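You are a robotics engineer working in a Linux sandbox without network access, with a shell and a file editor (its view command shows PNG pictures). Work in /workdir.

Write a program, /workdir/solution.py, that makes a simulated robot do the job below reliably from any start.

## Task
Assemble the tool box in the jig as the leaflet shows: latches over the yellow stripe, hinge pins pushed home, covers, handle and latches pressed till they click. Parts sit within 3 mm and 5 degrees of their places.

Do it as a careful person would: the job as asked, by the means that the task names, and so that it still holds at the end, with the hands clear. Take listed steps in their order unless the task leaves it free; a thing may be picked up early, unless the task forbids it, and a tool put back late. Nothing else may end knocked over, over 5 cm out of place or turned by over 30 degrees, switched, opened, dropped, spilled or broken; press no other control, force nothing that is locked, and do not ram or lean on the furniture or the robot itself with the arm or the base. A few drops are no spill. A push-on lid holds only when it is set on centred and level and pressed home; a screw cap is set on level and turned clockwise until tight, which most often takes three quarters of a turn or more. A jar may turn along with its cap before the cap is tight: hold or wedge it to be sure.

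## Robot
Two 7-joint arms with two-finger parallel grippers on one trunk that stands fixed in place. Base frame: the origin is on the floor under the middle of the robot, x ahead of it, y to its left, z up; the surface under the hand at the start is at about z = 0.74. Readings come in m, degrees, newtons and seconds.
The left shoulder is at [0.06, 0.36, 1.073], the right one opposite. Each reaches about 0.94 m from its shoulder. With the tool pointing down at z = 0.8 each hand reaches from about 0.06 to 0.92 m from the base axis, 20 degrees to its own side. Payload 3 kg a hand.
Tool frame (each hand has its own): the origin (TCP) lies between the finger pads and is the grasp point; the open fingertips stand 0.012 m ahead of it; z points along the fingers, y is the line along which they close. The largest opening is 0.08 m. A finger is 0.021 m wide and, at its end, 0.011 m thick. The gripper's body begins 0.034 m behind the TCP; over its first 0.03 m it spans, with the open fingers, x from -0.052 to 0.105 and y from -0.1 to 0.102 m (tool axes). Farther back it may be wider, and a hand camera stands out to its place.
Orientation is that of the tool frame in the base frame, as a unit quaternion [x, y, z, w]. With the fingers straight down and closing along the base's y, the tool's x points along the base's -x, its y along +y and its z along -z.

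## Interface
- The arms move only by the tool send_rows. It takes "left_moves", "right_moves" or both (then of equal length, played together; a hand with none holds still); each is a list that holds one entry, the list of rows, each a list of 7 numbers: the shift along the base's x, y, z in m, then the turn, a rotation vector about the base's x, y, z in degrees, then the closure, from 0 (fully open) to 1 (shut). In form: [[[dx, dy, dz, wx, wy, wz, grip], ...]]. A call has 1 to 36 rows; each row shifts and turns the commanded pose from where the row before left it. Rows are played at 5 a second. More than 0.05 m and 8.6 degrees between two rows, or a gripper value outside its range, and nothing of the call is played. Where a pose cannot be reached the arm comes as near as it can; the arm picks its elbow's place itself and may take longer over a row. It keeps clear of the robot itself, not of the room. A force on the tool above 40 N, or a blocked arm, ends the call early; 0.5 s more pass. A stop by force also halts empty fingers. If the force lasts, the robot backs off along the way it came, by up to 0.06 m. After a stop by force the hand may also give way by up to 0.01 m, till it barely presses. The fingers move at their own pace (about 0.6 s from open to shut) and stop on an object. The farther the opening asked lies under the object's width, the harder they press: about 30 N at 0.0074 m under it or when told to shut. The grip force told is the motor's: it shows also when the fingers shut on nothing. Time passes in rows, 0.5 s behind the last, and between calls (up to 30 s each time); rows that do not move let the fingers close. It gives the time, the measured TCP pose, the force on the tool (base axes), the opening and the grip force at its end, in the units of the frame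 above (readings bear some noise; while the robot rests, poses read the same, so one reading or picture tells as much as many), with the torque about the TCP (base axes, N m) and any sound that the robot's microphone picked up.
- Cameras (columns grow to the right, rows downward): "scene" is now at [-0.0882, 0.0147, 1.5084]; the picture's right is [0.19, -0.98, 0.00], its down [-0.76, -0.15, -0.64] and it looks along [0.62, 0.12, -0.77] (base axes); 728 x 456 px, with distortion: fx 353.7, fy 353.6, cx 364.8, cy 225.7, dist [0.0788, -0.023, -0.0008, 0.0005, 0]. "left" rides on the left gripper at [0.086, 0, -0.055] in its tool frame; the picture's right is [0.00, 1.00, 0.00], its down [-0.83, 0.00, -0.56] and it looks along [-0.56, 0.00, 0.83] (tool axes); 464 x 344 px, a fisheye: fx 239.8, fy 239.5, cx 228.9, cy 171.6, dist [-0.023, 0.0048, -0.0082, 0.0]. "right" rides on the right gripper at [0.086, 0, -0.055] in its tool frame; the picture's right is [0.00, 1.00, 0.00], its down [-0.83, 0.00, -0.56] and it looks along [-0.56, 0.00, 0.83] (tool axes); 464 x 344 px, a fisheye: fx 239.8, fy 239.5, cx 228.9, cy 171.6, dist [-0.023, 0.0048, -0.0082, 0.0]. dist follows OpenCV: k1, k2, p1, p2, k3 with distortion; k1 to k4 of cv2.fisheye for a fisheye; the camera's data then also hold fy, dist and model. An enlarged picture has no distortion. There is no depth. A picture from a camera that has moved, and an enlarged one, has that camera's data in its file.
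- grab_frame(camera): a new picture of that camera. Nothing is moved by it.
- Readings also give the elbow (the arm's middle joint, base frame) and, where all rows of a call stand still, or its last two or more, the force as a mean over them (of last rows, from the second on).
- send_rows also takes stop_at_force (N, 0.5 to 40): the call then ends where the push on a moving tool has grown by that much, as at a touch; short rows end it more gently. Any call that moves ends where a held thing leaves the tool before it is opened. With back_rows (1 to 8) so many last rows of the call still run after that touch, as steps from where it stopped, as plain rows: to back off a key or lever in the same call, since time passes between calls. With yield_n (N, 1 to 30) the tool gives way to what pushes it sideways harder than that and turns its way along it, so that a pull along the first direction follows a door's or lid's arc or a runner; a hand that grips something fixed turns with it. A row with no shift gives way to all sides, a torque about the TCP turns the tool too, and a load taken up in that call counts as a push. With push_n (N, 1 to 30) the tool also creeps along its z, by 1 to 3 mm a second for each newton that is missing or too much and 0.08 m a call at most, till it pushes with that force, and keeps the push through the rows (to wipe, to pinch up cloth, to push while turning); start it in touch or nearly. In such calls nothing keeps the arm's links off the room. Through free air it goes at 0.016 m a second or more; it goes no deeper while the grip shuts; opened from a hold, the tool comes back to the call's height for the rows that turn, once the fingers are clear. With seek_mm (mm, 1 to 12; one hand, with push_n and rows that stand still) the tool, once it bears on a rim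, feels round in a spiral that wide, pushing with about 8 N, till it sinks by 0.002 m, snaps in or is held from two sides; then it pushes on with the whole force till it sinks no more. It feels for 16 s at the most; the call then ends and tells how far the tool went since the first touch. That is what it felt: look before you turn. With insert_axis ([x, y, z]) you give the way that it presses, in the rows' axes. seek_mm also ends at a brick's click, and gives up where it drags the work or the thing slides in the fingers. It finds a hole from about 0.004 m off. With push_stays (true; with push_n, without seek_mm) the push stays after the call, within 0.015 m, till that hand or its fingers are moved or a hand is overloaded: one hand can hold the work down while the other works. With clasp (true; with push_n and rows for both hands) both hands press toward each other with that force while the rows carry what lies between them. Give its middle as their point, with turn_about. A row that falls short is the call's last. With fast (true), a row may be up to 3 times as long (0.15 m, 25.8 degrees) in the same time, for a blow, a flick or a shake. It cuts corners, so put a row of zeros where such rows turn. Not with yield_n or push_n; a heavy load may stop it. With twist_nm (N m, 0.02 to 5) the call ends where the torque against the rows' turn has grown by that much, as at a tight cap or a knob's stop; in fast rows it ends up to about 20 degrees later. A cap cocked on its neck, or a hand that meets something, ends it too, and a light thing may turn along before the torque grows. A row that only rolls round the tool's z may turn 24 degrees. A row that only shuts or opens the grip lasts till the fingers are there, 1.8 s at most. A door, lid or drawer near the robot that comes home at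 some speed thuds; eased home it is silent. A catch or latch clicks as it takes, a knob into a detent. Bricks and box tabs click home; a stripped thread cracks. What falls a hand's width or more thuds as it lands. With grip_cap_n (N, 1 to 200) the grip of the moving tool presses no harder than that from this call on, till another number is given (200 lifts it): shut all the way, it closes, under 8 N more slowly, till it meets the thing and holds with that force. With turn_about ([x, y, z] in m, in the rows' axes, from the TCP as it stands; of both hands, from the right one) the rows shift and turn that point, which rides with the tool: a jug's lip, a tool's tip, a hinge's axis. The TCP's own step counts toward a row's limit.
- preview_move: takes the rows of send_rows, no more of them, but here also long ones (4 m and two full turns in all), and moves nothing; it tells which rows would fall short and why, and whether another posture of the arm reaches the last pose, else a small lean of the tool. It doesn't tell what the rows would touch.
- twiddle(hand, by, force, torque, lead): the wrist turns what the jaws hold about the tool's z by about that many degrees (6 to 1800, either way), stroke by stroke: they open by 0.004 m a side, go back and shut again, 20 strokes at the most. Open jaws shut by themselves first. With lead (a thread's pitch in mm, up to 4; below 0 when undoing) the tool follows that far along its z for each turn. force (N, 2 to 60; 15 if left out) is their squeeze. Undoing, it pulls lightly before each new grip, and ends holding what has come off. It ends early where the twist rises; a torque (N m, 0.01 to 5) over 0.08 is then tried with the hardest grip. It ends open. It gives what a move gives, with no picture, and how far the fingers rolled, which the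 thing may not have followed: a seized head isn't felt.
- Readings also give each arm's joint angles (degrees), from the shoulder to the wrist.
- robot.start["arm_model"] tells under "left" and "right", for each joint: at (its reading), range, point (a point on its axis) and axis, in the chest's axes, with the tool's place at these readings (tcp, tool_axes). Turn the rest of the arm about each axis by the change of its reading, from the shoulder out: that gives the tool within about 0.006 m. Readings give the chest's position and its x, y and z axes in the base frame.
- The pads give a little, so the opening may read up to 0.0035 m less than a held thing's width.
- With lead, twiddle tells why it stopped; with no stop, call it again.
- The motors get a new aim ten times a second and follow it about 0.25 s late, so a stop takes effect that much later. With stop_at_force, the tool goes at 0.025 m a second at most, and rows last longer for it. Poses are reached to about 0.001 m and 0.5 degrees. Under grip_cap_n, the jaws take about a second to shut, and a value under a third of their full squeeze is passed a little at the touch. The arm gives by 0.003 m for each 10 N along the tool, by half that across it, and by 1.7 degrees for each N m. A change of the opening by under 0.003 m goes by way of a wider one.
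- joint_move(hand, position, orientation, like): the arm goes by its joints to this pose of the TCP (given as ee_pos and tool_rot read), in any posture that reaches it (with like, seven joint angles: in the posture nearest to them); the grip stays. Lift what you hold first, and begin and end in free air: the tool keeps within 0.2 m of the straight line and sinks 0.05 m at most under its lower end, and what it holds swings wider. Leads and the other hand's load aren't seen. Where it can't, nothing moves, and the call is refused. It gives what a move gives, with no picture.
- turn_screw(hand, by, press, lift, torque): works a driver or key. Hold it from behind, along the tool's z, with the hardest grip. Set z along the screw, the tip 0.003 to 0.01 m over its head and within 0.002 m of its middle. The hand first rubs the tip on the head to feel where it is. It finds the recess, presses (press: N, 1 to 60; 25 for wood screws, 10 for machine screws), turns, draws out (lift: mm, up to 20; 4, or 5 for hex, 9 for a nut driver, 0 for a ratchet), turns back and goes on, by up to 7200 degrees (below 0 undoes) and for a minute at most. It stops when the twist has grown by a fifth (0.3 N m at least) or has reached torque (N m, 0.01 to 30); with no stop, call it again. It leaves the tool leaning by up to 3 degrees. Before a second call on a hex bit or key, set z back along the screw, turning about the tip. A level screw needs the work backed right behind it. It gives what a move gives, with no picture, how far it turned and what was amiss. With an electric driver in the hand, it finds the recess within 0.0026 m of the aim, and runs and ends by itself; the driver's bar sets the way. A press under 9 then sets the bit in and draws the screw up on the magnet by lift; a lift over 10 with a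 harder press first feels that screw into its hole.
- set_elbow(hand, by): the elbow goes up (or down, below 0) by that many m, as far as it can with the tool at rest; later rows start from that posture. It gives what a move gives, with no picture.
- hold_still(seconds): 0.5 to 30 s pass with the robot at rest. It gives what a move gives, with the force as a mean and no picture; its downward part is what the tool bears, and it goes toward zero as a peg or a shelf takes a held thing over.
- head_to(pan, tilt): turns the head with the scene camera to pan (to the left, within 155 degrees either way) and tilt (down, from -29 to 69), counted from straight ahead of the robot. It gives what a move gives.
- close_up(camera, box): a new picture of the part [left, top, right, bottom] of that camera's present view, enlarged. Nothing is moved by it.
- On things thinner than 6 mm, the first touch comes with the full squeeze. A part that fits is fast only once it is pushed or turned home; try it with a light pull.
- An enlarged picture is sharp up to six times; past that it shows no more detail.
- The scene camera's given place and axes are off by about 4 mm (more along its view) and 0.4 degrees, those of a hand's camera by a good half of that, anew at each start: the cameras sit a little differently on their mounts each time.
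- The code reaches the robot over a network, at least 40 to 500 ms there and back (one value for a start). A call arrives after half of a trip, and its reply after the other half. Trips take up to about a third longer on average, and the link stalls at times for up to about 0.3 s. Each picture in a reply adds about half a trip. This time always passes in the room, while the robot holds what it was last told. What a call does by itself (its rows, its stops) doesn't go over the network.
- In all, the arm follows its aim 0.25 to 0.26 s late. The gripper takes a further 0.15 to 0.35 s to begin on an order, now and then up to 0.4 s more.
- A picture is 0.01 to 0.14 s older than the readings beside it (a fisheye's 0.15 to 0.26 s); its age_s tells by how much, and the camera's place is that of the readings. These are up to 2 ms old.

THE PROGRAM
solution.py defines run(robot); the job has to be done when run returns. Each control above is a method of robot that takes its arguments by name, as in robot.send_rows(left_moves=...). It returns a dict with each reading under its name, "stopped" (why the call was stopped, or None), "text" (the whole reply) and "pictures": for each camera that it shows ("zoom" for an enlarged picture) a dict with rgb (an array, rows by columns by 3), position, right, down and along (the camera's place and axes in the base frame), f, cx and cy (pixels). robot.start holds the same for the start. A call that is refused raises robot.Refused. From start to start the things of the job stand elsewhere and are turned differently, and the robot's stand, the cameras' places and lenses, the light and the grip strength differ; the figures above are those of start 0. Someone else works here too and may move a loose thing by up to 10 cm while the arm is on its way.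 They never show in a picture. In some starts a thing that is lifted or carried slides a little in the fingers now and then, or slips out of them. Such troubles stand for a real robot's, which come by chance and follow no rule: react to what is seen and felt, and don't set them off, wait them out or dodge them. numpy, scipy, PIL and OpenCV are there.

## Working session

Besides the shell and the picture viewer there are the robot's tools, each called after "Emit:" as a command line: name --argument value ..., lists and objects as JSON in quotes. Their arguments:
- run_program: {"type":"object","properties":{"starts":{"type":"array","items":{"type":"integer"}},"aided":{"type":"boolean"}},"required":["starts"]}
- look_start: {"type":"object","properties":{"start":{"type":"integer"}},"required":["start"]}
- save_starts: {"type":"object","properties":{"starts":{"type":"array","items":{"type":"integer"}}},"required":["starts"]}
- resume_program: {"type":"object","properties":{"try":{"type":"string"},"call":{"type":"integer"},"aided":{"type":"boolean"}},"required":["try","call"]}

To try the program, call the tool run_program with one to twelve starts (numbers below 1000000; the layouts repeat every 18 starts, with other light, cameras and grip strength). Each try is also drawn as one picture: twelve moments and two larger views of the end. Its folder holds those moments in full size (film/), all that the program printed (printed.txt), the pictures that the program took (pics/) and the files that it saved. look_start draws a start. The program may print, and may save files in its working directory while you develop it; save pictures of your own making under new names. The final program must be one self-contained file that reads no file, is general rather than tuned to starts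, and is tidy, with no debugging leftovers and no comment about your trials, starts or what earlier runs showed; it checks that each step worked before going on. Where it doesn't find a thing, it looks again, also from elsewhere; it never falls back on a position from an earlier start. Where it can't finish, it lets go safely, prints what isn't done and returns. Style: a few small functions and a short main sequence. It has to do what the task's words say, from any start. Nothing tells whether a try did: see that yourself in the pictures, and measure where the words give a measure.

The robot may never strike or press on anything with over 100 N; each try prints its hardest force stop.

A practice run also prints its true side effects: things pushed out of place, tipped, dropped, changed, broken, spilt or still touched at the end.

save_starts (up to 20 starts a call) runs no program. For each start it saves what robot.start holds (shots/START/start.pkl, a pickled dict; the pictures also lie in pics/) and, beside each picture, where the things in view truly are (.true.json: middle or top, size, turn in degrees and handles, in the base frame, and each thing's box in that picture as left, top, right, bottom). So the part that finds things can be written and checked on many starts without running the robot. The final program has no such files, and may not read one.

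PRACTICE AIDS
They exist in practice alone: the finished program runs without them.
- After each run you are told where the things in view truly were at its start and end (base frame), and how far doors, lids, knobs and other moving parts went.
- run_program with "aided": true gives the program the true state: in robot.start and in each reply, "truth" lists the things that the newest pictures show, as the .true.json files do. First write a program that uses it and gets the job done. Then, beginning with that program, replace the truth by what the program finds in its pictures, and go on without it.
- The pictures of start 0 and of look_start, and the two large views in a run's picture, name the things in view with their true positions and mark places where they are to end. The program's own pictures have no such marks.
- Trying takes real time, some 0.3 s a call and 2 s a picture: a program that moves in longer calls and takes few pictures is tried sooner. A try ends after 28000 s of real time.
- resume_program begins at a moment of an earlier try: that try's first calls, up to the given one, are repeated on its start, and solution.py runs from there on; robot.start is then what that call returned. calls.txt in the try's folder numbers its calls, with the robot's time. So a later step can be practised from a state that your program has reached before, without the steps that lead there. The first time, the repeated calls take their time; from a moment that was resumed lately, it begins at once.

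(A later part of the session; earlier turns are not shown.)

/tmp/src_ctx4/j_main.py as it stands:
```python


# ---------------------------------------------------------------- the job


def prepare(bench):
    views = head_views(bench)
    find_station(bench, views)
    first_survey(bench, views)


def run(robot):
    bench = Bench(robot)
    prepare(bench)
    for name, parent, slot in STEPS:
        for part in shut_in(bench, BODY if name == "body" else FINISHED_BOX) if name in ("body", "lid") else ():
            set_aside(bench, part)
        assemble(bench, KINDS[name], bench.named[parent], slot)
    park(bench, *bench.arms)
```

```bash
cd /workdir; cat src/i_work.py src/j_main.py
```

```text
# ---------------------------------------------------------------- taking, passing and fitting parts

# How far from its place a part may seem to be when it is home.
SEATED = 2.5
# Where a part is tried, across its way, when it does not go in.
TRIALS = ((0, 0), (0, 0), (1.1, 0), (-1.1, 0), (0, 1.1), (0, -1.1), (2.2, 0), (-2.2, 0), (0, 2.2), (0, -2.2))


def inspect(bench, arm, part):
    """Fits a loose part, and the parts right beside it, in a picture from the hand above it."""
    def fit_within(thing, far):
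        frame = upright_frame(thing.model, thing.pose)
        return fit(thing.model, thing.pose, [view], (far, far, 0.3, 0.2, 0.2, far + 1), bench.around(thing), frame)

    under = arm.tool[:3, 3] + upward(arm.tool) * (part.middle[2] - arm.tool[2, 3]) / upward(arm.tool)[2]
    view = arm.look(np.vstack([part.corners, under + 40 * np.array([X, -X, Y, -Y])]))
    beside = [other for other in bench.loose()
              if other is not part and clearance(other.model, other.pose, [(part.model, part.pose)], 35) < 35]
    for thing in (*beside, part):
        found = fit_within(thing, 3)
        if thing is part and found.outline < SEEN + 0.15:
            found = max(found, fit_within(part, 9), key=lambda each: each.outline + each.inner - 0.2 * (each is not found))
        if found.outline > SEEN:
            thing.pose = found.pose
    if found.outline <= SEEN:
        raise Trouble("the %s is not where it was" % part.kind.name)


def upward(tool):
    """The steepest way up along which the fingers slide off what lies between them."""
    return unit(Z - tool[:3, 1] * tool[2, 1])


def over(part, tool, room):
    """The tool drawn back until its fingertips stand that far above the part."""
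    rise = max(TABLE_Z + 47, part.corners[:, 2].max()) + room - place_of(tool, 12 * Z)[2]
    return shift(*upward(tool) * rise / upward(tool)[2]) @ tool


def opening_for(hold, others):
    """The opening that leaves the fingers most room, toward the part and toward its neighbours."""
    def room(spare):
        return min(spare / 2, clearance(hand_model(round(hold.grip.width + spare)), hold.pose @ hold.grip.tool, others) + 1)
    return min(80, hold.grip.width + max((12, 9, 6), key=room))


def close_on(arm, part, grip):
    """Shuts the fingers, which centres the part between them."""
    error = six_of(inv(arm.tool) @ part.pose @ grip.tool) * (1, 0, 1, 0, 1, 0)
    arm.grip(0)
    if arm.opening < 1 or abs(arm.opening + 0.5 - grip.width) > 3:
        arm.grip(grip.width + 10)
        raise Trouble("the fingers did not close on the %s" % part.kind.name)
    arm.load, arm.gripped, arm.hold = part, grip, nudge(error) @ inv(grip.tool)


def pick(bench, part, hold):
    """Takes the part that lies under the hand, and lifts it."""
    arm, tool, pull = hold.arm, hold.pose @ hold.grip.tool, way_out(bench, part)
    arm.asked = opening_for(hold, bench.around(part))
    arm.settle(over(part, tool, 8), 1.5)
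    arm.go(tool, step=5, stop_at_force=6)
    if (arm.tool - tool)[:3, 3] @ upward(tool) > 3:
        raise Trouble("the fingers met something beside the %s" % part.kind.name)
    part.pose = hold.pose
    close_on(arm, part, hold.grip)
    freed = shift(*pull) @ arm.aim
    if not arm.go(freed, shift(z=10) @ freed, step=6):
        let_go(arm)
        raise Trouble("the %s did not come up" % part.kind.name)


def check_load(bench, arm, *also, doubtful=False):
    """Fits the part between the fingers, where it may have slid or swung; the view also shows these points."""
    part = arm.load
    view = arm.look(np.vstack([place_of(arm.tool @ arm.hold, part.model.corners), *also]))
    found = fit(part.model, arm.tool @ arm.hold, [view], (1.5, 0.4, 1.5, 1.5, 2, 0.7), bench.around(), arm.tool)
    for swing in (0, 15, -15, 30, -30) if doubtful or found.outline < SEEN + 0.15 else ():
        wide = fit(part.model, arm.tool @ turn(y=swing) @ arm.hold, [view], (5, 0.4, 5, 2, 7, 1), bench.around(), arm.tool)
        found = max(found, wide, key=lambda each: each.outline + each.inner - 0.1 * (each is wide))
    if found.outline < SEEN:
        raise Trouble("the %s is not between the fingers as it was" % part.kind.name)
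    arm.hold = inv(arm.tool) @ found.pose
    return view


def let_go(arm, away=None, spare=7):
    """Opens the fingers a little and draws the hand away."""
    part, arm.load = arm.load, None
    part.pose = arm.tool @ arm.hold
    arm.grip(arm.gripped.width + spare)
    arm.go(shift(*15 * (upward(arm.tool) if away is None else away)) @ arm.aim, step=6)


def set_down(bench, hold):
    """Lays the part in the hand on the table."""
    arm, part = hold.arm, hold.arm.load
    travel(bench, arm, raised(arm, hold.pose @ inv(arm.hold), TABLE_Z + 30))
    with suppress(Trouble):
        check_load(bench, arm)
    arm.go(shift(z=-2) @ hold.pose @ inv(arm.hold), step=4, stop_at_force=4)
    let_go(arm)
    part.pose = hold.pose


def hand_over(bench, route):
    """Passes the part to the other hand."""
    giver, taker, grip, part = route.pick.arm, route.put.arm, route.put.grip, route.pick.arm.load
    travel(bench, giver, route.meeting @ inv(giver.hold))
    check_load(bench, giver)
    part.pose, taker.asked = giver.tool @ giver.hold, min(80, grip.width + 12)
    travel(bench, taker, part.pose @ grip.tool @ shift(z=-130))
    try:
        taker.go(part.pose @ grip.tool @ shift(z=-40), step=25, rest=2)
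        giver.grip(0)
        check_load(bench, giver)
        part.pose = giver.tool @ giver.hold
        found = fit(part.model, part.pose, [taker.look(part.corners)], (1, 1, 1, 0.7, 0.7, 0.7), [(hand_as_seen(round(giver.opening)), giver.tool)])
        part.pose = found.pose if found.outline > SEEN else part.pose
        taker.settle(part.pose @ grip.tool @ shift(z=-25))
        if not taker.go(part.pose @ grip.tool, step=5, stop_at_force=5):
            raise Trouble("the hands met in passing the %s" % part.kind.name)
        close_on(taker, part, grip)
        let_go(giver, -giver.tool[:3, 2], 11)
    finally:
        empty = giver if taker.load else taker
        empty.go(empty.aim @ shift(z=-110), step=20)
    park(bench, giver)


def refit_parent(bench, arm, parent, view):
    """Moves the estimate of the body or the lid some way toward what the view shows; the jig leaves it little play."""
    found = fit(parent.model, parent.pose, [view], (0.5, 0.5, 0.1, 0.05, 0.05, 0.2), bench.around(parent) + shapes(arm, arm.tool)[1:])
    if parent.kind and found.outline > SEEN:
        parent.pose = parent.pose @ nudge(0.3 * six_of(inv(parent.pose) @ found.pose))


def insert(bench, hold, parent, slot):
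    """Lines the part in the hand up with its place and slides it in."""
    arm, part, kind = hold.arm, hold.arm.load, hold.arm.load.kind
    twin = nearest_twin(kind, parent.pose @ slot, hold.pose)

    def tool_at(before, trial=(0, 0)):
        aside = trial[0] * np.cross(kind.way, Y) + trial[1] * Y
        return parent.pose @ slot @ shift(*aside - before * kind.way) @ twin @ inv(arm.hold)

    travel(bench, arm, shift(z=25 if kind.way[2] == 0 else 0) @ tool_at(kind.lead + 12))
    for count, trial in enumerate(TRIALS):
        arm.go(tool_at(kind.lead + 8), step=8, rest=2, stop_at_force=10)
        view = check_load(bench, arm, place_of(parent.pose @ slot, part.model.corners), doubtful=count > 0)
        refit_parent(bench, arm, parent, view)
        arm.settle(tool_at(kind.lead + 3, trial))
        arm.go(tool_at(kind.short or -3, trial), step=4, stop_at_force=10)
        if arm.clicked or has_entered(kind, arm.tool @ arm.hold, parent.pose @ slot, 3.5):
            let_go(arm)
            return
    arm.go(tool_at(kind.lead + 8), step=8)
    raise Trouble("the %s does not go in" % kind.name)


def nearest_twin(kind, place, pose):
    return min(kind.twins, key=lambda twin: apart(place @ twin, pose)[1])


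def sits(kind, pose, place, short):
    """Whether a part at this pose is in line with its place, and no more than so far short of it."""
    off = pose @ inv(nearest_twin(kind, place, pose))
    move = place_of(inv(place) @ off, kind.model.middle) - kind.model.middle
    left, slack = move @ -kind.way, min(short, 5)
    return -6 < left < short and np.linalg.norm(move + left * kind.way) < slack + 0.5 and apart(off, place)[1] < 2 * slack


def has_entered(kind, pose, place, short=SEATED):
    """Whether a part at this pose is in its place, or so far in that it can be pushed home."""
    return sits(kind, pose, place, (kind.lead + kind.short) / 2 if kind.pushes else short)


def push_home(bench, part, place, force):
    """Presses the part in with shut fingers."""
    kind, back = part.kind, -place[:3, :3] @ part.kind.way
    options = holds(bench, kind.pushes, [place @ twin for twin in kind.twins], bench.around(part)).values()
    if not options:
        raise Trouble("the fingers cannot get at the %s" % kind.name)
    hold = min(options, key=lambda hold: hold.cost + sum(apart(hold.arm.tool, hold.pose @ hold.grip.tool)) / 20)
    arm, tool, twin = hold.arm, hold.pose @ hold.grip.tool, nearest_twin(kind, place, part.pose)
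    before = shift(*((part.pose - place @ twin)[:3, 3] @ back + 6) * back) @ tool
    park(bench, bench.other(arm))
    arm.go(shift(z=max(0, 12 + before[2, 3] - arm.aim[2, 3])) @ arm.aim)
    arm.asked = 0
    travel(bench, arm, shift(z=12) @ before)
    arm.grip(0)
    arm.settle(before)
    arm.go(shift(*-0.6 * force * back) @ tool, step=3, stop_at_force=force)
    part.pose = shift(*max(0, (arm.tool - tool)[:3, 3] @ back) * back) @ place @ twin
    arm.go(shift(*(6 + max(0, (tool - arm.aim)[:3, 3] @ back)) * back) @ arm.aim, step=6)


def verify(bench, part, place):
    """Looks whether the part sits in its place, if need be from several sides."""
    def fit_to(views):
        return fit(part.model, part.pose, views, (1.5, 1.5, 1.5, 1, 1, 1), bench.around(part))

    arm = min(bench.arms, key=lambda arm: np.linalg.norm(arm.tool[:3, 3] - part.middle))
    arm.go(shift(z=45) @ arm.aim, rest=2)
    found, clicked = fit_to([arm.look(part.corners)]), any(arm.clicked for arm in bench.arms)
    if not clicked and (found.outline < SEEN or not sits(part.kind, found.pose, place, SEATED)):
        found = fit_to(study(bench, part.middle, part.model.radius + 25, 190 + part.model.radius / 2))
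        if found.outline < SEEN or not sits(part.kind, found.pose, place, SEATED):
            raise Trouble("the %s does not sit in its place" % part.kind.name)
    seat = place @ nearest_twin(part.kind, place, part.pose)
    part.pose = seat @ nudge(six_of(inv(seat) @ found.pose) * (0.3, 0.3, 0, 0, 0, 0.3) * (found.outline > SEEN))


def finish(bench, part, place):
    """Presses a part home that has entered its place, till it clicks if it should, and checks it."""
    kind, bench.handled = part.kind, part
    for force in ((25, 35) if kind.clicks else (20,)) if kind.pushes else ():
        if not any(arm.clicked for arm in bench.arms):
            push_home(bench, part, place, force)
    if kind.clicks and not any(arm.clicked for arm in bench.arms):
        raise Trouble("the %s has not clicked" % kind.name)
    verify(bench, part, place)
    part.loose, bench.handled, bench.named[kind.name] = False, None, part
    for arm in bench.arms:
        arm.clicked = False


def take(bench, choose):
    """Plans, looks at the chosen part from close by, plans anew if it lies otherwise, and takes it."""
    seen = None
    for _ in range(4):
        route, part = choose()
        if route.cost == np.inf:
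            return route
        arm, tool, bench.handled = route.pick.arm, route.pick.pose @ route.pick.grip.tool, part
        if seen is part and max(apart(arm.tool, over(part, tool, 25))) < 15:
            break
        park(bench, bench.other(arm))
        arm.asked = opening_for(route.pick, bench.around(part))
        travel(bench, arm, over(part, tool, 25))
        inspect(bench, arm, part)
        seen = part
    pick(bench, part, route.pick)
    return route


def drag(bench, part, hold, move):
    """Bears lightly on the part with shut fingers, draws it over the table and finds it anew."""
    arm, tool, bench.handled = hold.arm, hold.pose @ hold.grip.tool, part
    park(bench, bench.other(arm))
    arm.asked = 0
    travel(bench, arm, shift(z=15) @ tool)
    if not arm.go(shift(z=-5) @ tool, step=3, stop_at_force=3):
        arm.go(arm.aim, rest=5, push_n=8)
        arm.go(shift(*move) @ arm.aim, step=4, push_n=8)
    arm.aim = arm.tool
    arm.go(shift(z=30) @ arm.aim)
    part.pose, part.lost = shift(*0.8 * move) @ part.pose, True
    search(bench, part, head_views(bench))


def make_room(bench, parts):
    """For parts that the fingers cannot get at: takes a neighbour away, or draws one of them into the open."""
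    other = in_the_way(bench, parts)
    if other:
        other.times_moved += 1
        return set_aside(bench, other)
    for part in parts:
        way = plan_drag(bench, part)
        if way:
            return drag(bench, part, *way)
    bench.handled = parts[0]
    raise Trouble("the %s cannot be gripped" % parts[0].kind.name)


def set_aside(bench, part):
    route = take(bench, lambda: plan_aside(bench, part))
    if route.cost == np.inf:
        make_room(bench, [part])
    else:
        set_down(bench, route.put)


def bring(bench, parts, parent, slot):
    """Takes one of these parts a stage on: into its place, or to where it can be gripped better."""
    route = take(bench, lambda: plan(bench, parts, parent.pose @ slot))
    if route.cost == np.inf:
        make_room(bench, parts)
    elif route.stopover:
        set_down(bench, route.put)
    else:
        if route.meeting is not None:
            hand_over(bench, route)
        insert(bench, route.put, parent, slot)


def assemble(bench, name, parent, slot):
    """Does one step of the leaflet."""
    kind, parent, box = KINDS[name], bench.named[parent], [(FINISHED_BOX, bench.named["jig"].pose)]
    for _ in range(12):
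        place = bench.place = parent.pose @ slot
        parts = [part for part in bench.loose() if part.kind is kind]
        if not parts:
            raise Trouble("the %s is not to be seen" % name)
        for part in parts:
            if has_entered(kind, part.pose, place):
                return finish(bench, part, place)
        blocking = shut_in(bench, BODY if name == "body" else FINISHED_BOX) if name in ("body", "lid") else ()
        if blocking:
            blocking[0].times_moved += 1
            set_aside(bench, blocking[0])
        else:
            bring(bench, [part for part in parts if clearance(part.model, part.pose, box) < 2] or parts, parent, slot)
    raise Trouble("the %s could not be brought to its place" % name)


# ---------------------------------------------------------------- the job

TRIES = 9


def prepare(bench):
    """Finds the jig and all parts; those that lie on or against a stand are looked at from close by."""
    views = head_views(bench)
    for pan, tilt in ((0, 45), (25, 45), (-25, 45)):
        if find_jig(views[0]) is None:
            bench.robot.head_to(pan=pan, tilt=tilt)
            bench.head = bench.robot.grab_frame(camera="scene")["pictures"]["scene"]
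            views = head_views(bench)
    find_station(bench, views)
    first_survey(bench, views)
    refit_stands(bench)
    stands = [(thing.model, thing.pose) for thing in bench.things if thing.kind is None]
    for part in bench.loose():
        part.lost = part.model is LATCH and clearance(LATCH, part.pose, stands, 30) < 25
        if part.lost:
            search(bench, part, views)
    new_survey(bench, views)


def empty_hands(bench):
    """Draws the empty hands away, and lays down what the others hold."""
    for arm in sorted(bench.arms, key=lambda arm: arm.load is not None):
        if arm.load:
            hold = plan_release(bench, arm)
            if hold is None:
                raise Trouble("there is no room for the %s" % arm.load.kind.name)
            set_down(bench, hold)
        arm.go(shift(*20 * upward(arm.tool)) @ arm.aim, step=8)
        park(bench, arm)


def persist(bench, step):
    """Does a step; after any trouble it frees the hands, finds the parts anew and tries again."""
    for attempt in range(TRIES):
        try:
            if attempt:
                empty_hands(bench)
                if bench.handled:
                    bench.handled.lost, bench.handled = True, None
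                new_survey(bench, head_views(bench))
            return assemble(bench, *step)
        except Trouble:
            if attempt == TRIES - 1:
                raise
            for arm in bench.arms:
                arm.misses.append(arm.aim)
            meeting_place.cache_clear()


def run(robot):
    bench, steps = Bench(robot), list(STEPS)
    try:
        prepare(bench)
        while steps:
            persist(bench, steps[0])
            steps.pop(0)
    except Trouble as trouble:
        print("Stopped because %s. Not done: %s." % (trouble, ", ".join(step[0] for step in steps)))
    with suppress(Trouble):
        empty_hands(bench)
```

```bash
cd /workdir; cat src/f_kinds.py src/h_plan.py
```

```text
# ---------------------------------------------------------------- the parts, their grips and their places

UPRIGHT = np.eye(4)
ONE_WAY, TWO_WAYS = (UPRIGHT,), (UPRIGHT, turn(z=180))
TILTS, STEEP_TILTS = (0, -12, 12, -24, 24, -36, 36), (0, -16, 16, -32, 32, -46, 46)


class Grip:
    """The tool's pose in the part's frame, the part's width there, and a cost for how unsure the grip is."""

    def __init__(self, tool, width, cost):
        self.tool, self.width, self.cost = tool, width, cost


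def pinches(tips, across, way, width, cost=0.0, tilts=TILTS):
    """Grips that close across one axis and reach along the way as far as one of these tips."""
    found = []
    for tip, side, tilt in product(tips, SIDES, tilts):
        tool = shift(*(np.array(tip) - way * 10.5 * np.sin(np.radians(abs(tilt)))))
        tool[:3, :3] = np.c_[np.cross(side * across, way), side * across, way]
        found.append(Grip(tool @ turn(y=tilt) @ shift(z=-12), width, cost + (tilt / 25) ** 2))
    return found


def spare_grips(*faces):
    """Grips for a part that has fallen over or lies in a corner."""
    return [grip for face in faces for grip in pinches(*face, 8, STEEP_TILTS)]


def wall_grips(z):
    """Grips on the walls of the body or the lid; those near the middle keep it level best."""
    return [grip for s in SIDES for grip in (
        pinches([(0, s * 63.5, z)], Y, -Z, 2.5) + pinches([(x, s * 63.5, z) for x in both(25)], Y, -Z, 2.5, 2)
        + pinches([(s * 128.5, y, z) for y in (-30, 0, 30)], X, -Z, 2.5, 12))]


def edge_grips(corner, width, cost, tilts):
    """Grips from above or aslant from behind, with the fingers' foremost edge at this point."""
    return [Grip(shift(*corner) @ turn(y=-tilt) @ shift(-10.5, 0, 12) @ turn(z=spin) @ DOWN, width,
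                 cost + (tilt / 25) ** 2 + spin / 180) for tilt in tilts for spin in (0, 180)]


def four_ways(model):
    return [shift(*model.middle) @ half_turn @ shift(*-model.middle) for half_turn in (*TWO_WAYS, turn(x=180), turn(y=180))]


def presses(point):
    """Ways for the shut fingers to bear down on this point."""
    return [grip for across in (X, Y) for grip in pinches([point], across, -Z, 0, tilts=TILTS[:5])]


class Kind:
    """What is known of a kind of part.

    twins: the turns that leave it as it was; rests: the ways it may be laid on the table; way: the direction in which
    it goes in; lead: how far before its place it begins to enter; short: how far before its place the fingers let go;
    pushes: the ways in which the shut fingers push it home; paint: the piece of it that has its colour."""

    def __init__(self, name, model, grips, twins, lead, rests=ONE_WAY, way=-Z, short=0.0, pushes=(), paint=None):
        self.name, self.model, self.all_grips, self.twins, self.rests = name, model, grips, twins, rests
        self.lead, self.way, self.short, self.pushes, self.paint = lead, way, short, pushes, paint or model
        self.clicks = bool(pushes) and not short

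    @cached_property
    def grips(self):
        """The grips in which nothing but the finger pads comes near the part."""
        return [grip for grip in self.all_grips
                if clearance(hand_model(round(grip.width + 6)), grip.tool, [(self.model, UPRIGHT)], 2) > 0.4]


CUP_GRIPS = pinches([(0, 0, 41)], X, -Z, 2.5, tilts=TILTS + (-46, 46)) + spare_grips(
    ([(18, 0, 22)], Y, -X, 57), ([(0, 0, 20)], Y, Z, 57), ([(0, 10, 20)], X, -Y, 72.5))
COVER_GRIPS = pinches([(0, 0, 9.5)], X, -Z, 11.6) + spare_grips(
    ([(0, 0, 9), (0, 40, 9)], X, Z, 59), ([(0, 45, 1.5)], X, -Z, 59), ([(0, 50, 3.9)], Z, -Y, 7.8), ([(17, 42, 3.9)], Z, -X, 7.8))
HOLDER_GRIPS = pinches([(0, 0, 5)], X, -Z, 22) + spare_grips(
    ([(0, 34, 3)], X, -Z, 22), ([(0, 0, 7), (0, 34, 7), (0, -34, 7)], Z, -X, 14), ([(0, 30, 7)], X, -Y, 22))
DIVIDER_GRIPS = pinches([(0, 0, 39)], X, -Z, 3) + spare_grips(
    ([(0, y, 41) for y in both(25)], X, -Z, 3), ([(0, 45, 28)], X, -Y, 3),
    ([(x, y, 28) for x in (-0.7, -7) for y in (0, 38)], Z, -X, 56))
PIN_GRIPS = edge_grips((-1.5, 0, -6), 11, 0, (12, 24, 36)) + edge_grips((-2.5, 0, -4), 11, 6, (0,)) + edge_grips((0, 0, -4), 11, 8, (-15, -30))
HANDLE_GRIPS = pinches([(0, 0, 32)], Y, -Z, 21.2) + pinches([(0, 0, 38)], Y, -Z, 21.2, 2) + spare_grips(
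    ([(44, 0, 33)], Y, -Z, 22), ([(45, -6, 15), (-45, -6, 15)], X, -Y, 20), ([(45, 0, 18)], Y, Z, 22), ([(36, 0, 20)], Y, -X, 22))
LATCH_GRIPS = pinches([(0, 1.85, -11)], Y, -Z, 3.7) + pinches([(0, 1.2, -29)], X, -Y, 40) + spare_grips(
    ([(0, 1.2, -46)], X, -Y, 40), ([(0, 9, -35)], X, Y, 40), ([(0, 1.85, -47)], Y, Z, 3.7), ([(0, 5, -23.3)], Z, -Y, 12.7),
    *(([(s * 5, 1.85, -47)], Y, -s * X, 3.7) for s in SIDES))
DRAGS = edge_grips((0, 0, 0), 0, 0, (10, 27, 44))

KINDS = {kind.name: kind for kind in (
    Kind("body", BODY, wall_grips(48), ONE_WAY, 22),
    Kind("lid", LID, wall_grips(13) + pinches([(s * 72.3, t * 30, 13) for s, t in CORNERS], X, -Z, 2.6, 5), ONE_WAY, 24),
    *(Kind(colour + " cup", CUPS[colour], CUP_GRIPS, TWO_WAYS, 68) for colour in CUPS),
    Kind("cover", COVER, COVER_GRIPS, TWO_WAYS, 10, pushes=presses((0, 0, 21))),
    Kind("holder", HOLDER, HOLDER_GRIPS, four_ways(HOLDER), 28, short=7, pushes=presses((0, 0, 14))),
    Kind("divider", DIVIDER, DIVIDER_GRIPS, four_ways(DIVIDER), 68, rests=()),
    Kind("pin", PIN, PIN_GRIPS, [turn(x=roll) for roll in range(0, 360, 10)], 43, rests=(turn(y=4.8),), way=X, short=6,
         pushes=edge_grips((-12, 0, -1), 0, 0, (0, 12, 24, 36)), paint=PIN_HEAD),
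    Kind("handle", HANDLE, HANDLE_GRIPS, TWO_WAYS, 16, pushes=presses((0, 0, 49))),
    Kind("latch", LATCH, LATCH_GRIPS, ONE_WAY, 45, rests=(turn(x=90),), pushes=presses((0, 1.85, 0))))}

LID_SEAT = shift(z=64.3)
# The leaflet's steps: the kind of part, what it goes into, and its pose there.
STEPS = [("body", "jig", UPRIGHT),
         *(("divider", "body", shift(s * 43, 0, 4)) for s in SIDES),
         *((("yellow" if s < 0 else "red") + " cup", "body", shift(s * 87, -t * 31, 4)) for s, t in CORNERS),
         ("lid", "body", LID_SEAT),
         *(("pin", "body", shift(s * 125, 74.2, 80.8) @ turn(z=90 + s * 90)) for s in SIDES),
         *(("holder", "lid", shift(s * 100.8, 0, 9.3)) for s in SIDES),
         *(("cover", "lid", shift(s * 100.6, 0, 27)) for s in SIDES),
         ("handle", "lid", shift(z=10.3)),
         *(("latch", "lid", shift(s * 75.25, -79.7, 46.7)) for s in SIDES)]


# ---------------------------------------------------------------- choosing arms, grips and ways

Hold = namedtuple("Hold", "cost arm grip pose")
Route = namedtuple("Route", "cost pick put meeting stopover", defaults=[None, False])
NO_ROUTE = Route(np.inf, None, None)
HAND_OVER_COST, DETOUR_COST, HOPELESS = 4.0, 9.0, 30.0


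def crowding(grip, pose, others, sweep):
    """A cost for how near the open hand comes to the table and to other things, there and along the sweep."""
    hand, tool = hand_model(round(grip.width + 6 * (grip.width > 0))), pose @ grip.tool
    if lowest([(hand, tool)]) < TABLE_Z + 0.6:
        return np.inf
    gap = min(clearance(hand, shift(*k * sweep) @ tool, others, 8) for k in ((0, 0.5, 1) if sweep.any() else (0,)))
    return (8 - gap) ** 2 / 12 if gap > 0.4 else np.inf


def holds(bench, grips, poses, others=None, sweep=np.zeros(3)):
    """For each arm and grip, the cheapest hold on a part at one of these poses."""
    best, tools = {}, np.array(poses)[:, None] @ np.array([grip.tool for grip in grips])
    pairs = np.argwhere(tools[..., 2, 2] < -0.6)
    tools = tools[tuple(pairs.T)]
    costs = np.array([arm.strain(tools) for arm in bench.arms]) + (1 + tools[:, 2, 2]) * 4
    for (p, g), own in zip(pairs, costs.T):
        crowd = 0 if others is None or own.min() == np.inf else crowding(grips[g], poses[p], others, sweep)
        for arm, cost in zip(bench.arms, own + crowd + grips[g].cost / 2):
            if cost < best.get((arm, grips[g]), (HOPELESS,))[0]:
                best[arm, grips[g]] = Hold(cost, arm, grips[g], poses[p])
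    return best


def way_out(bench, part):
    """The pull that frees a part before it can be lifted."""
    stands = [(model, pose) for model, pose in bench.around() if model is PIN_BLOCK]
    stuck = part.model is PIN and clearance(PIN, part.pose, stands) < -3
    return -43 * part.pose[:3, 0] * stuck


def picks(bench, part, others):
    return holds(bench, part.kind.grips, [part.pose @ twin for twin in part.kind.twins], others, way_out(bench, part))


def puts(bench, part, place):
    """Holds with which the part can be let go at its place."""
    kind, back = part.kind, shift(*-part.kind.short * part.kind.way)
    return holds(bench, kind.grips, [place @ back @ twin for twin in kind.twins], bench.around(part))


@lru_cache(maxsize=None)
def go_together(given, taken):
    """Whether two hands can hold a part in these grips at once."""
    return given.tool[:3, 2] @ taken.tool[:3, 2] < 0.2 and clearance(
        hand_model(round(given.width + 10)), given.tool, [(hand_model(round(taken.width + 14)), taken.tool)]) > 7


@lru_cache(maxsize=None)
def meeting_place(bench, giver, given, taken):
    """The cost and the part's pose for passing it from hand to hand, over the table in front of the jig."""
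    jig = bench.named["jig"].pose
    across = Rotation.align_vectors([-giver.side * Y], [given.tool[:3, 2] - taken.tool[:3, 2]])[0].as_rotvec(degrees=True)
    level = turn(*across) @ shift(*-given.tool[:3, 3])
    rolled = [turn(x=tilt) @ turn(y=roll) @ level for tilt in (-15, 0, 15) for roll in range(0, 360, 15)]
    rolled = [pose for pose in rolled if max((pose @ grip.tool)[2, 2] for grip in (given, taken)) < 0.05]
    spots = np.array([shift(jig[0, 3] - 175, y, TABLE_Z + z) @ turn(z=yaw)
                      for y, z, yaw in product((-60, 0, 60), (190, 250), range(-60, 61, 20))])
    poses = (spots[:, None] @ np.array(rolled)).reshape(-1, 4, 4)
    costs = giver.strain(poses @ given.tool) + bench.other(giver).strain(poses @ taken.tool) + (poses[:, 2, 3] - TABLE_Z - 190) / 50
    tall = [(FINISHED_BOX, jig)] + [(model, pose) for model, pose in bench.around() if model is LEAFLET]
    for k in np.argsort(costs)[:200]:
        hands = [(hand_model(80), poses[k] @ grip.tool @ shift(z=back)) for grip in (given, taken) for back in (0, -130)]
        if lowest(hands) > TABLE_Z + 80 and all(clearance(*hand, tall, 30) >= 30 for hand in hands):
            return costs[k], poses[k]
    return np.inf, None


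def direct_route(starts, ends):
    return cheapest([Route(pick.cost + ends[key].cost, pick, ends[key]) for key, pick in starts.items() if key in ends], NO_ROUTE)


def best_route(bench, starts, ends):
    """The cheapest way from one of these starts to one of these ends: straight, or through the other hand."""
    best = direct_route(starts, ends)
    passes = [(pick.cost + put.cost + HAND_OVER_COST, pick, put) for pick, put in product(starts.values(), ends.values())
              if pick.arm is not put.arm]
    for cost, pick, put in sorted(passes, key=lambda option: option[0]):
        if cost < best.cost - 1 and go_together(pick.grip, put.grip):
            strain, meeting = meeting_place(bench, pick.arm, pick.grip, put.grip)
            best = cheapest([best, Route(cost + strain, pick, put, meeting)])
    return best


def footprint(model, pose, corner, cell):
    return cv2.convexHull(np.int32(np.rint((place_of(pose, model.corners)[:, :2] - corner) / cell)))


def free_spots(bench, part, rest, cell=5):
    """Costs and poses for laying the part down within the spread of the other things, away from the box."""
    jig, (low, high) = bench.named["jig"].pose, bench.extent + [[-15], [15]]
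    free = np.zeros(np.int32((high - low) / cell)[::-1], np.uint8)
    free[1:-1, 1:-1] = 1
    for model, pose in bench.around(part) + [(FINISHED_BOX, jig @ shift(30 * s, 30 * t)) for s, t in CORNERS]:
        cv2.fillConvexPoly(free, footprint(model, inv(jig) @ pose, low, cell), 0)
    room = cell * cv2.distanceTransform(free, cv2.DIST_L2, 5)
    spots, reach = [], int(part.model.radius / cell) + 1
    for pose in resting(part.model, [rest], height=TABLE_Z - jig[2, 3])[::3]:
        pose = shift(*-place_of(pose, part.model.middle)[:2]) @ pose
        shape = cv2.fillConvexPoly(np.zeros((2 * reach + 1,) * 2, np.uint8), footprint(part.model, pose, -reach * cell, cell), 1)
        spare = cv2.erode(room, shape)
        costs = np.where(spare > 14, (45 - spare).clip(0) / 8, np.inf) + np.abs(low[0] + cell * np.arange(spare.shape[1])) / 400
        for _ in range(10):
            cost, _, at, _ = cv2.minMaxLoc(costs)
            if cost < 99:
                spots.append((cost, jig @ shift(*low + cell * np.array(at)) @ pose))
                cv2.circle(costs, at, 70 // cell, 99, -1)
    return spots


def stopover(bench, part, starts, ends, rests, most=np.inf):
    """The cheapest route that lays the part down on a free spot, from where it can go on to one of the ends."""
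    def by(cost, pose, others):
        there = holds(bench, part.kind.grips, [pose @ twin for twin in part.kind.twins], others)
        first = direct_route(starts, there)
        onward = min(most, best_route(bench, there, ends).cost) if first.cost < np.inf else 0
        return first._replace(cost=DETOUR_COST + cost + first.cost + onward, stopover=True)
    rough = [(by(*spot, None).cost, spot) for rest in rests if starts for spot in free_spots(bench, part, rest)]
    others, best = bench.around(part) + [(FINISHED_BOX, bench.named["jig"].pose)], NO_ROUTE
    for cost, spot in sorted(rough, key=lambda pair: pair[0])[:30]:
        if cost + 1 < best.cost:
            best = cheapest([best, by(*spot, others)])
    return best


def plan(bench, parts, place):
    """The part that is best brought to the place, and its route."""
    ends = puts(bench, parts[0], place)
    starts = {part: picks(bench, part, bench.around(part)) for part in parts}
    routes = [(best_route(bench, starts[part], ends), part) for part in parts]
    if min(route.cost for route, _ in routes) > DETOUR_COST + 6:
        routes += [(stopover(bench, part, starts[part], ends, part.kind.rests), part) for part in parts]
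    return min(routes, key=lambda pair: pair[0].cost + np.linalg.norm(pair[1].middle - place[:3, 3]) / 300)


def plan_aside(bench, part):
    """A route that takes the part out of the way, if it may be to where it is handy later."""
    kind, starts = part.kind, picks(bench, part, bench.around(part))
    _, parent, slot = [step for step in STEPS if step[0] == kind.name][bench.of_kind(kind).index(part)]
    place = bench.named["jig"].pose @ (LID_SEAT if parent == "lid" else UPRIGHT) @ slot
    ends = holds(bench, kind.grips, [place @ twin for twin in kind.twins])
    route = stopover(bench, part, starts, ends, kind.rests, DETOUR_COST)
    return route if route.pick else stopover(bench, part, starts, ends, [part.pose], DETOUR_COST), part


def plan_release(bench, arm):
    """A hold with which the arm can lay its load on a free spot, if need be on whatever side is lowest."""
    part = arm.load
    starts = {(arm, arm.gripped): Hold(0, arm, arm.gripped, None)}
    route = stopover(bench, part, starts, {}, part.kind.rests, 0)
    return (route if route.pick else stopover(bench, part, starts, {}, [DOWN @ arm.hold], 0)).put


def in_the_way(bench, parts):
    """A loose part that keeps the hands from one of these parts."""
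    for part, other in product(parts, bench.loose()):
        near = np.linalg.norm(other.middle - part.middle) < 150 + other.model.radius
        if other is not part and near and other.times_moved < 3 and len(picks(bench, part, bench.around(part, other))) > len(picks(bench, part, bench.around(part))):
            if picks(bench, other, bench.around(other)):
                return other
    return None


def plan_drag(bench, part):
    """A hold with which shut fingers bear on the part, and a move that draws it into the open without tipping it."""
    others, corners, model = bench.around(part), part.corners, part.model
    top = corners[corners[:, 2] > corners[:, 2].max() - 1.5].mean(0)
    longest, tight, options = part.pose[:3, np.argmax(model.half)], clearance(model, part.pose, others, 1) - 0.5, []
    for yaw, far in product(range(0, 360, 30), (35, 70)) if tight > -6 else ():
        way = turn(z=yaw)[:3, :3] @ unit(longest * (1, 1, 0))
        steady = (np.abs(way @ part.pose[:3, :3]) / model.half).max() * (top[2] - TABLE_Z) < 1.4
        poses = [shift(*k * far * way) @ part.pose for k in np.linspace(0.2, 1, 5)]
        if steady and bench.within_spread(top + far * way) and all(clearance(model, pose, others, 1) > tight for pose in poses):
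            options.append((-len(picks(bench, Thing(model, poses[-1], part.kind), others)), far * way))
    for _, move in sorted(options, key=lambda option: option[0]):
        hold = cheapest(holds(bench, DRAGS, [shift(*top) @ turn(z=yaw) for yaw in range(0, 360, 30)], others, move).values())
        if hold:
            return hold, move
    return None


def shut_in(bench, model):
    """The loose parts that this model, standing in the jig, would cover or put out of reach."""
    def cost(part, others):
        return cheapest(picks(bench, part, others).values(), NO_ROUTE).cost
    box = [(model, bench.named["jig"].pose)]
    stands = [(thing.model, thing.pose) for thing in bench.things if thing.kind is None]
    gaps = {part: clearance(part.model, part.pose, box, 130) for part in bench.loose() if part.model not in (BODY, LID, DIVIDER, PIN)}
    return [part for part, gap in gaps.items()
            if gap < 6 or (gap < 130 and part.times_moved < 3 and cost(part, stands + box) > cost(part, stands) + 9)]
```

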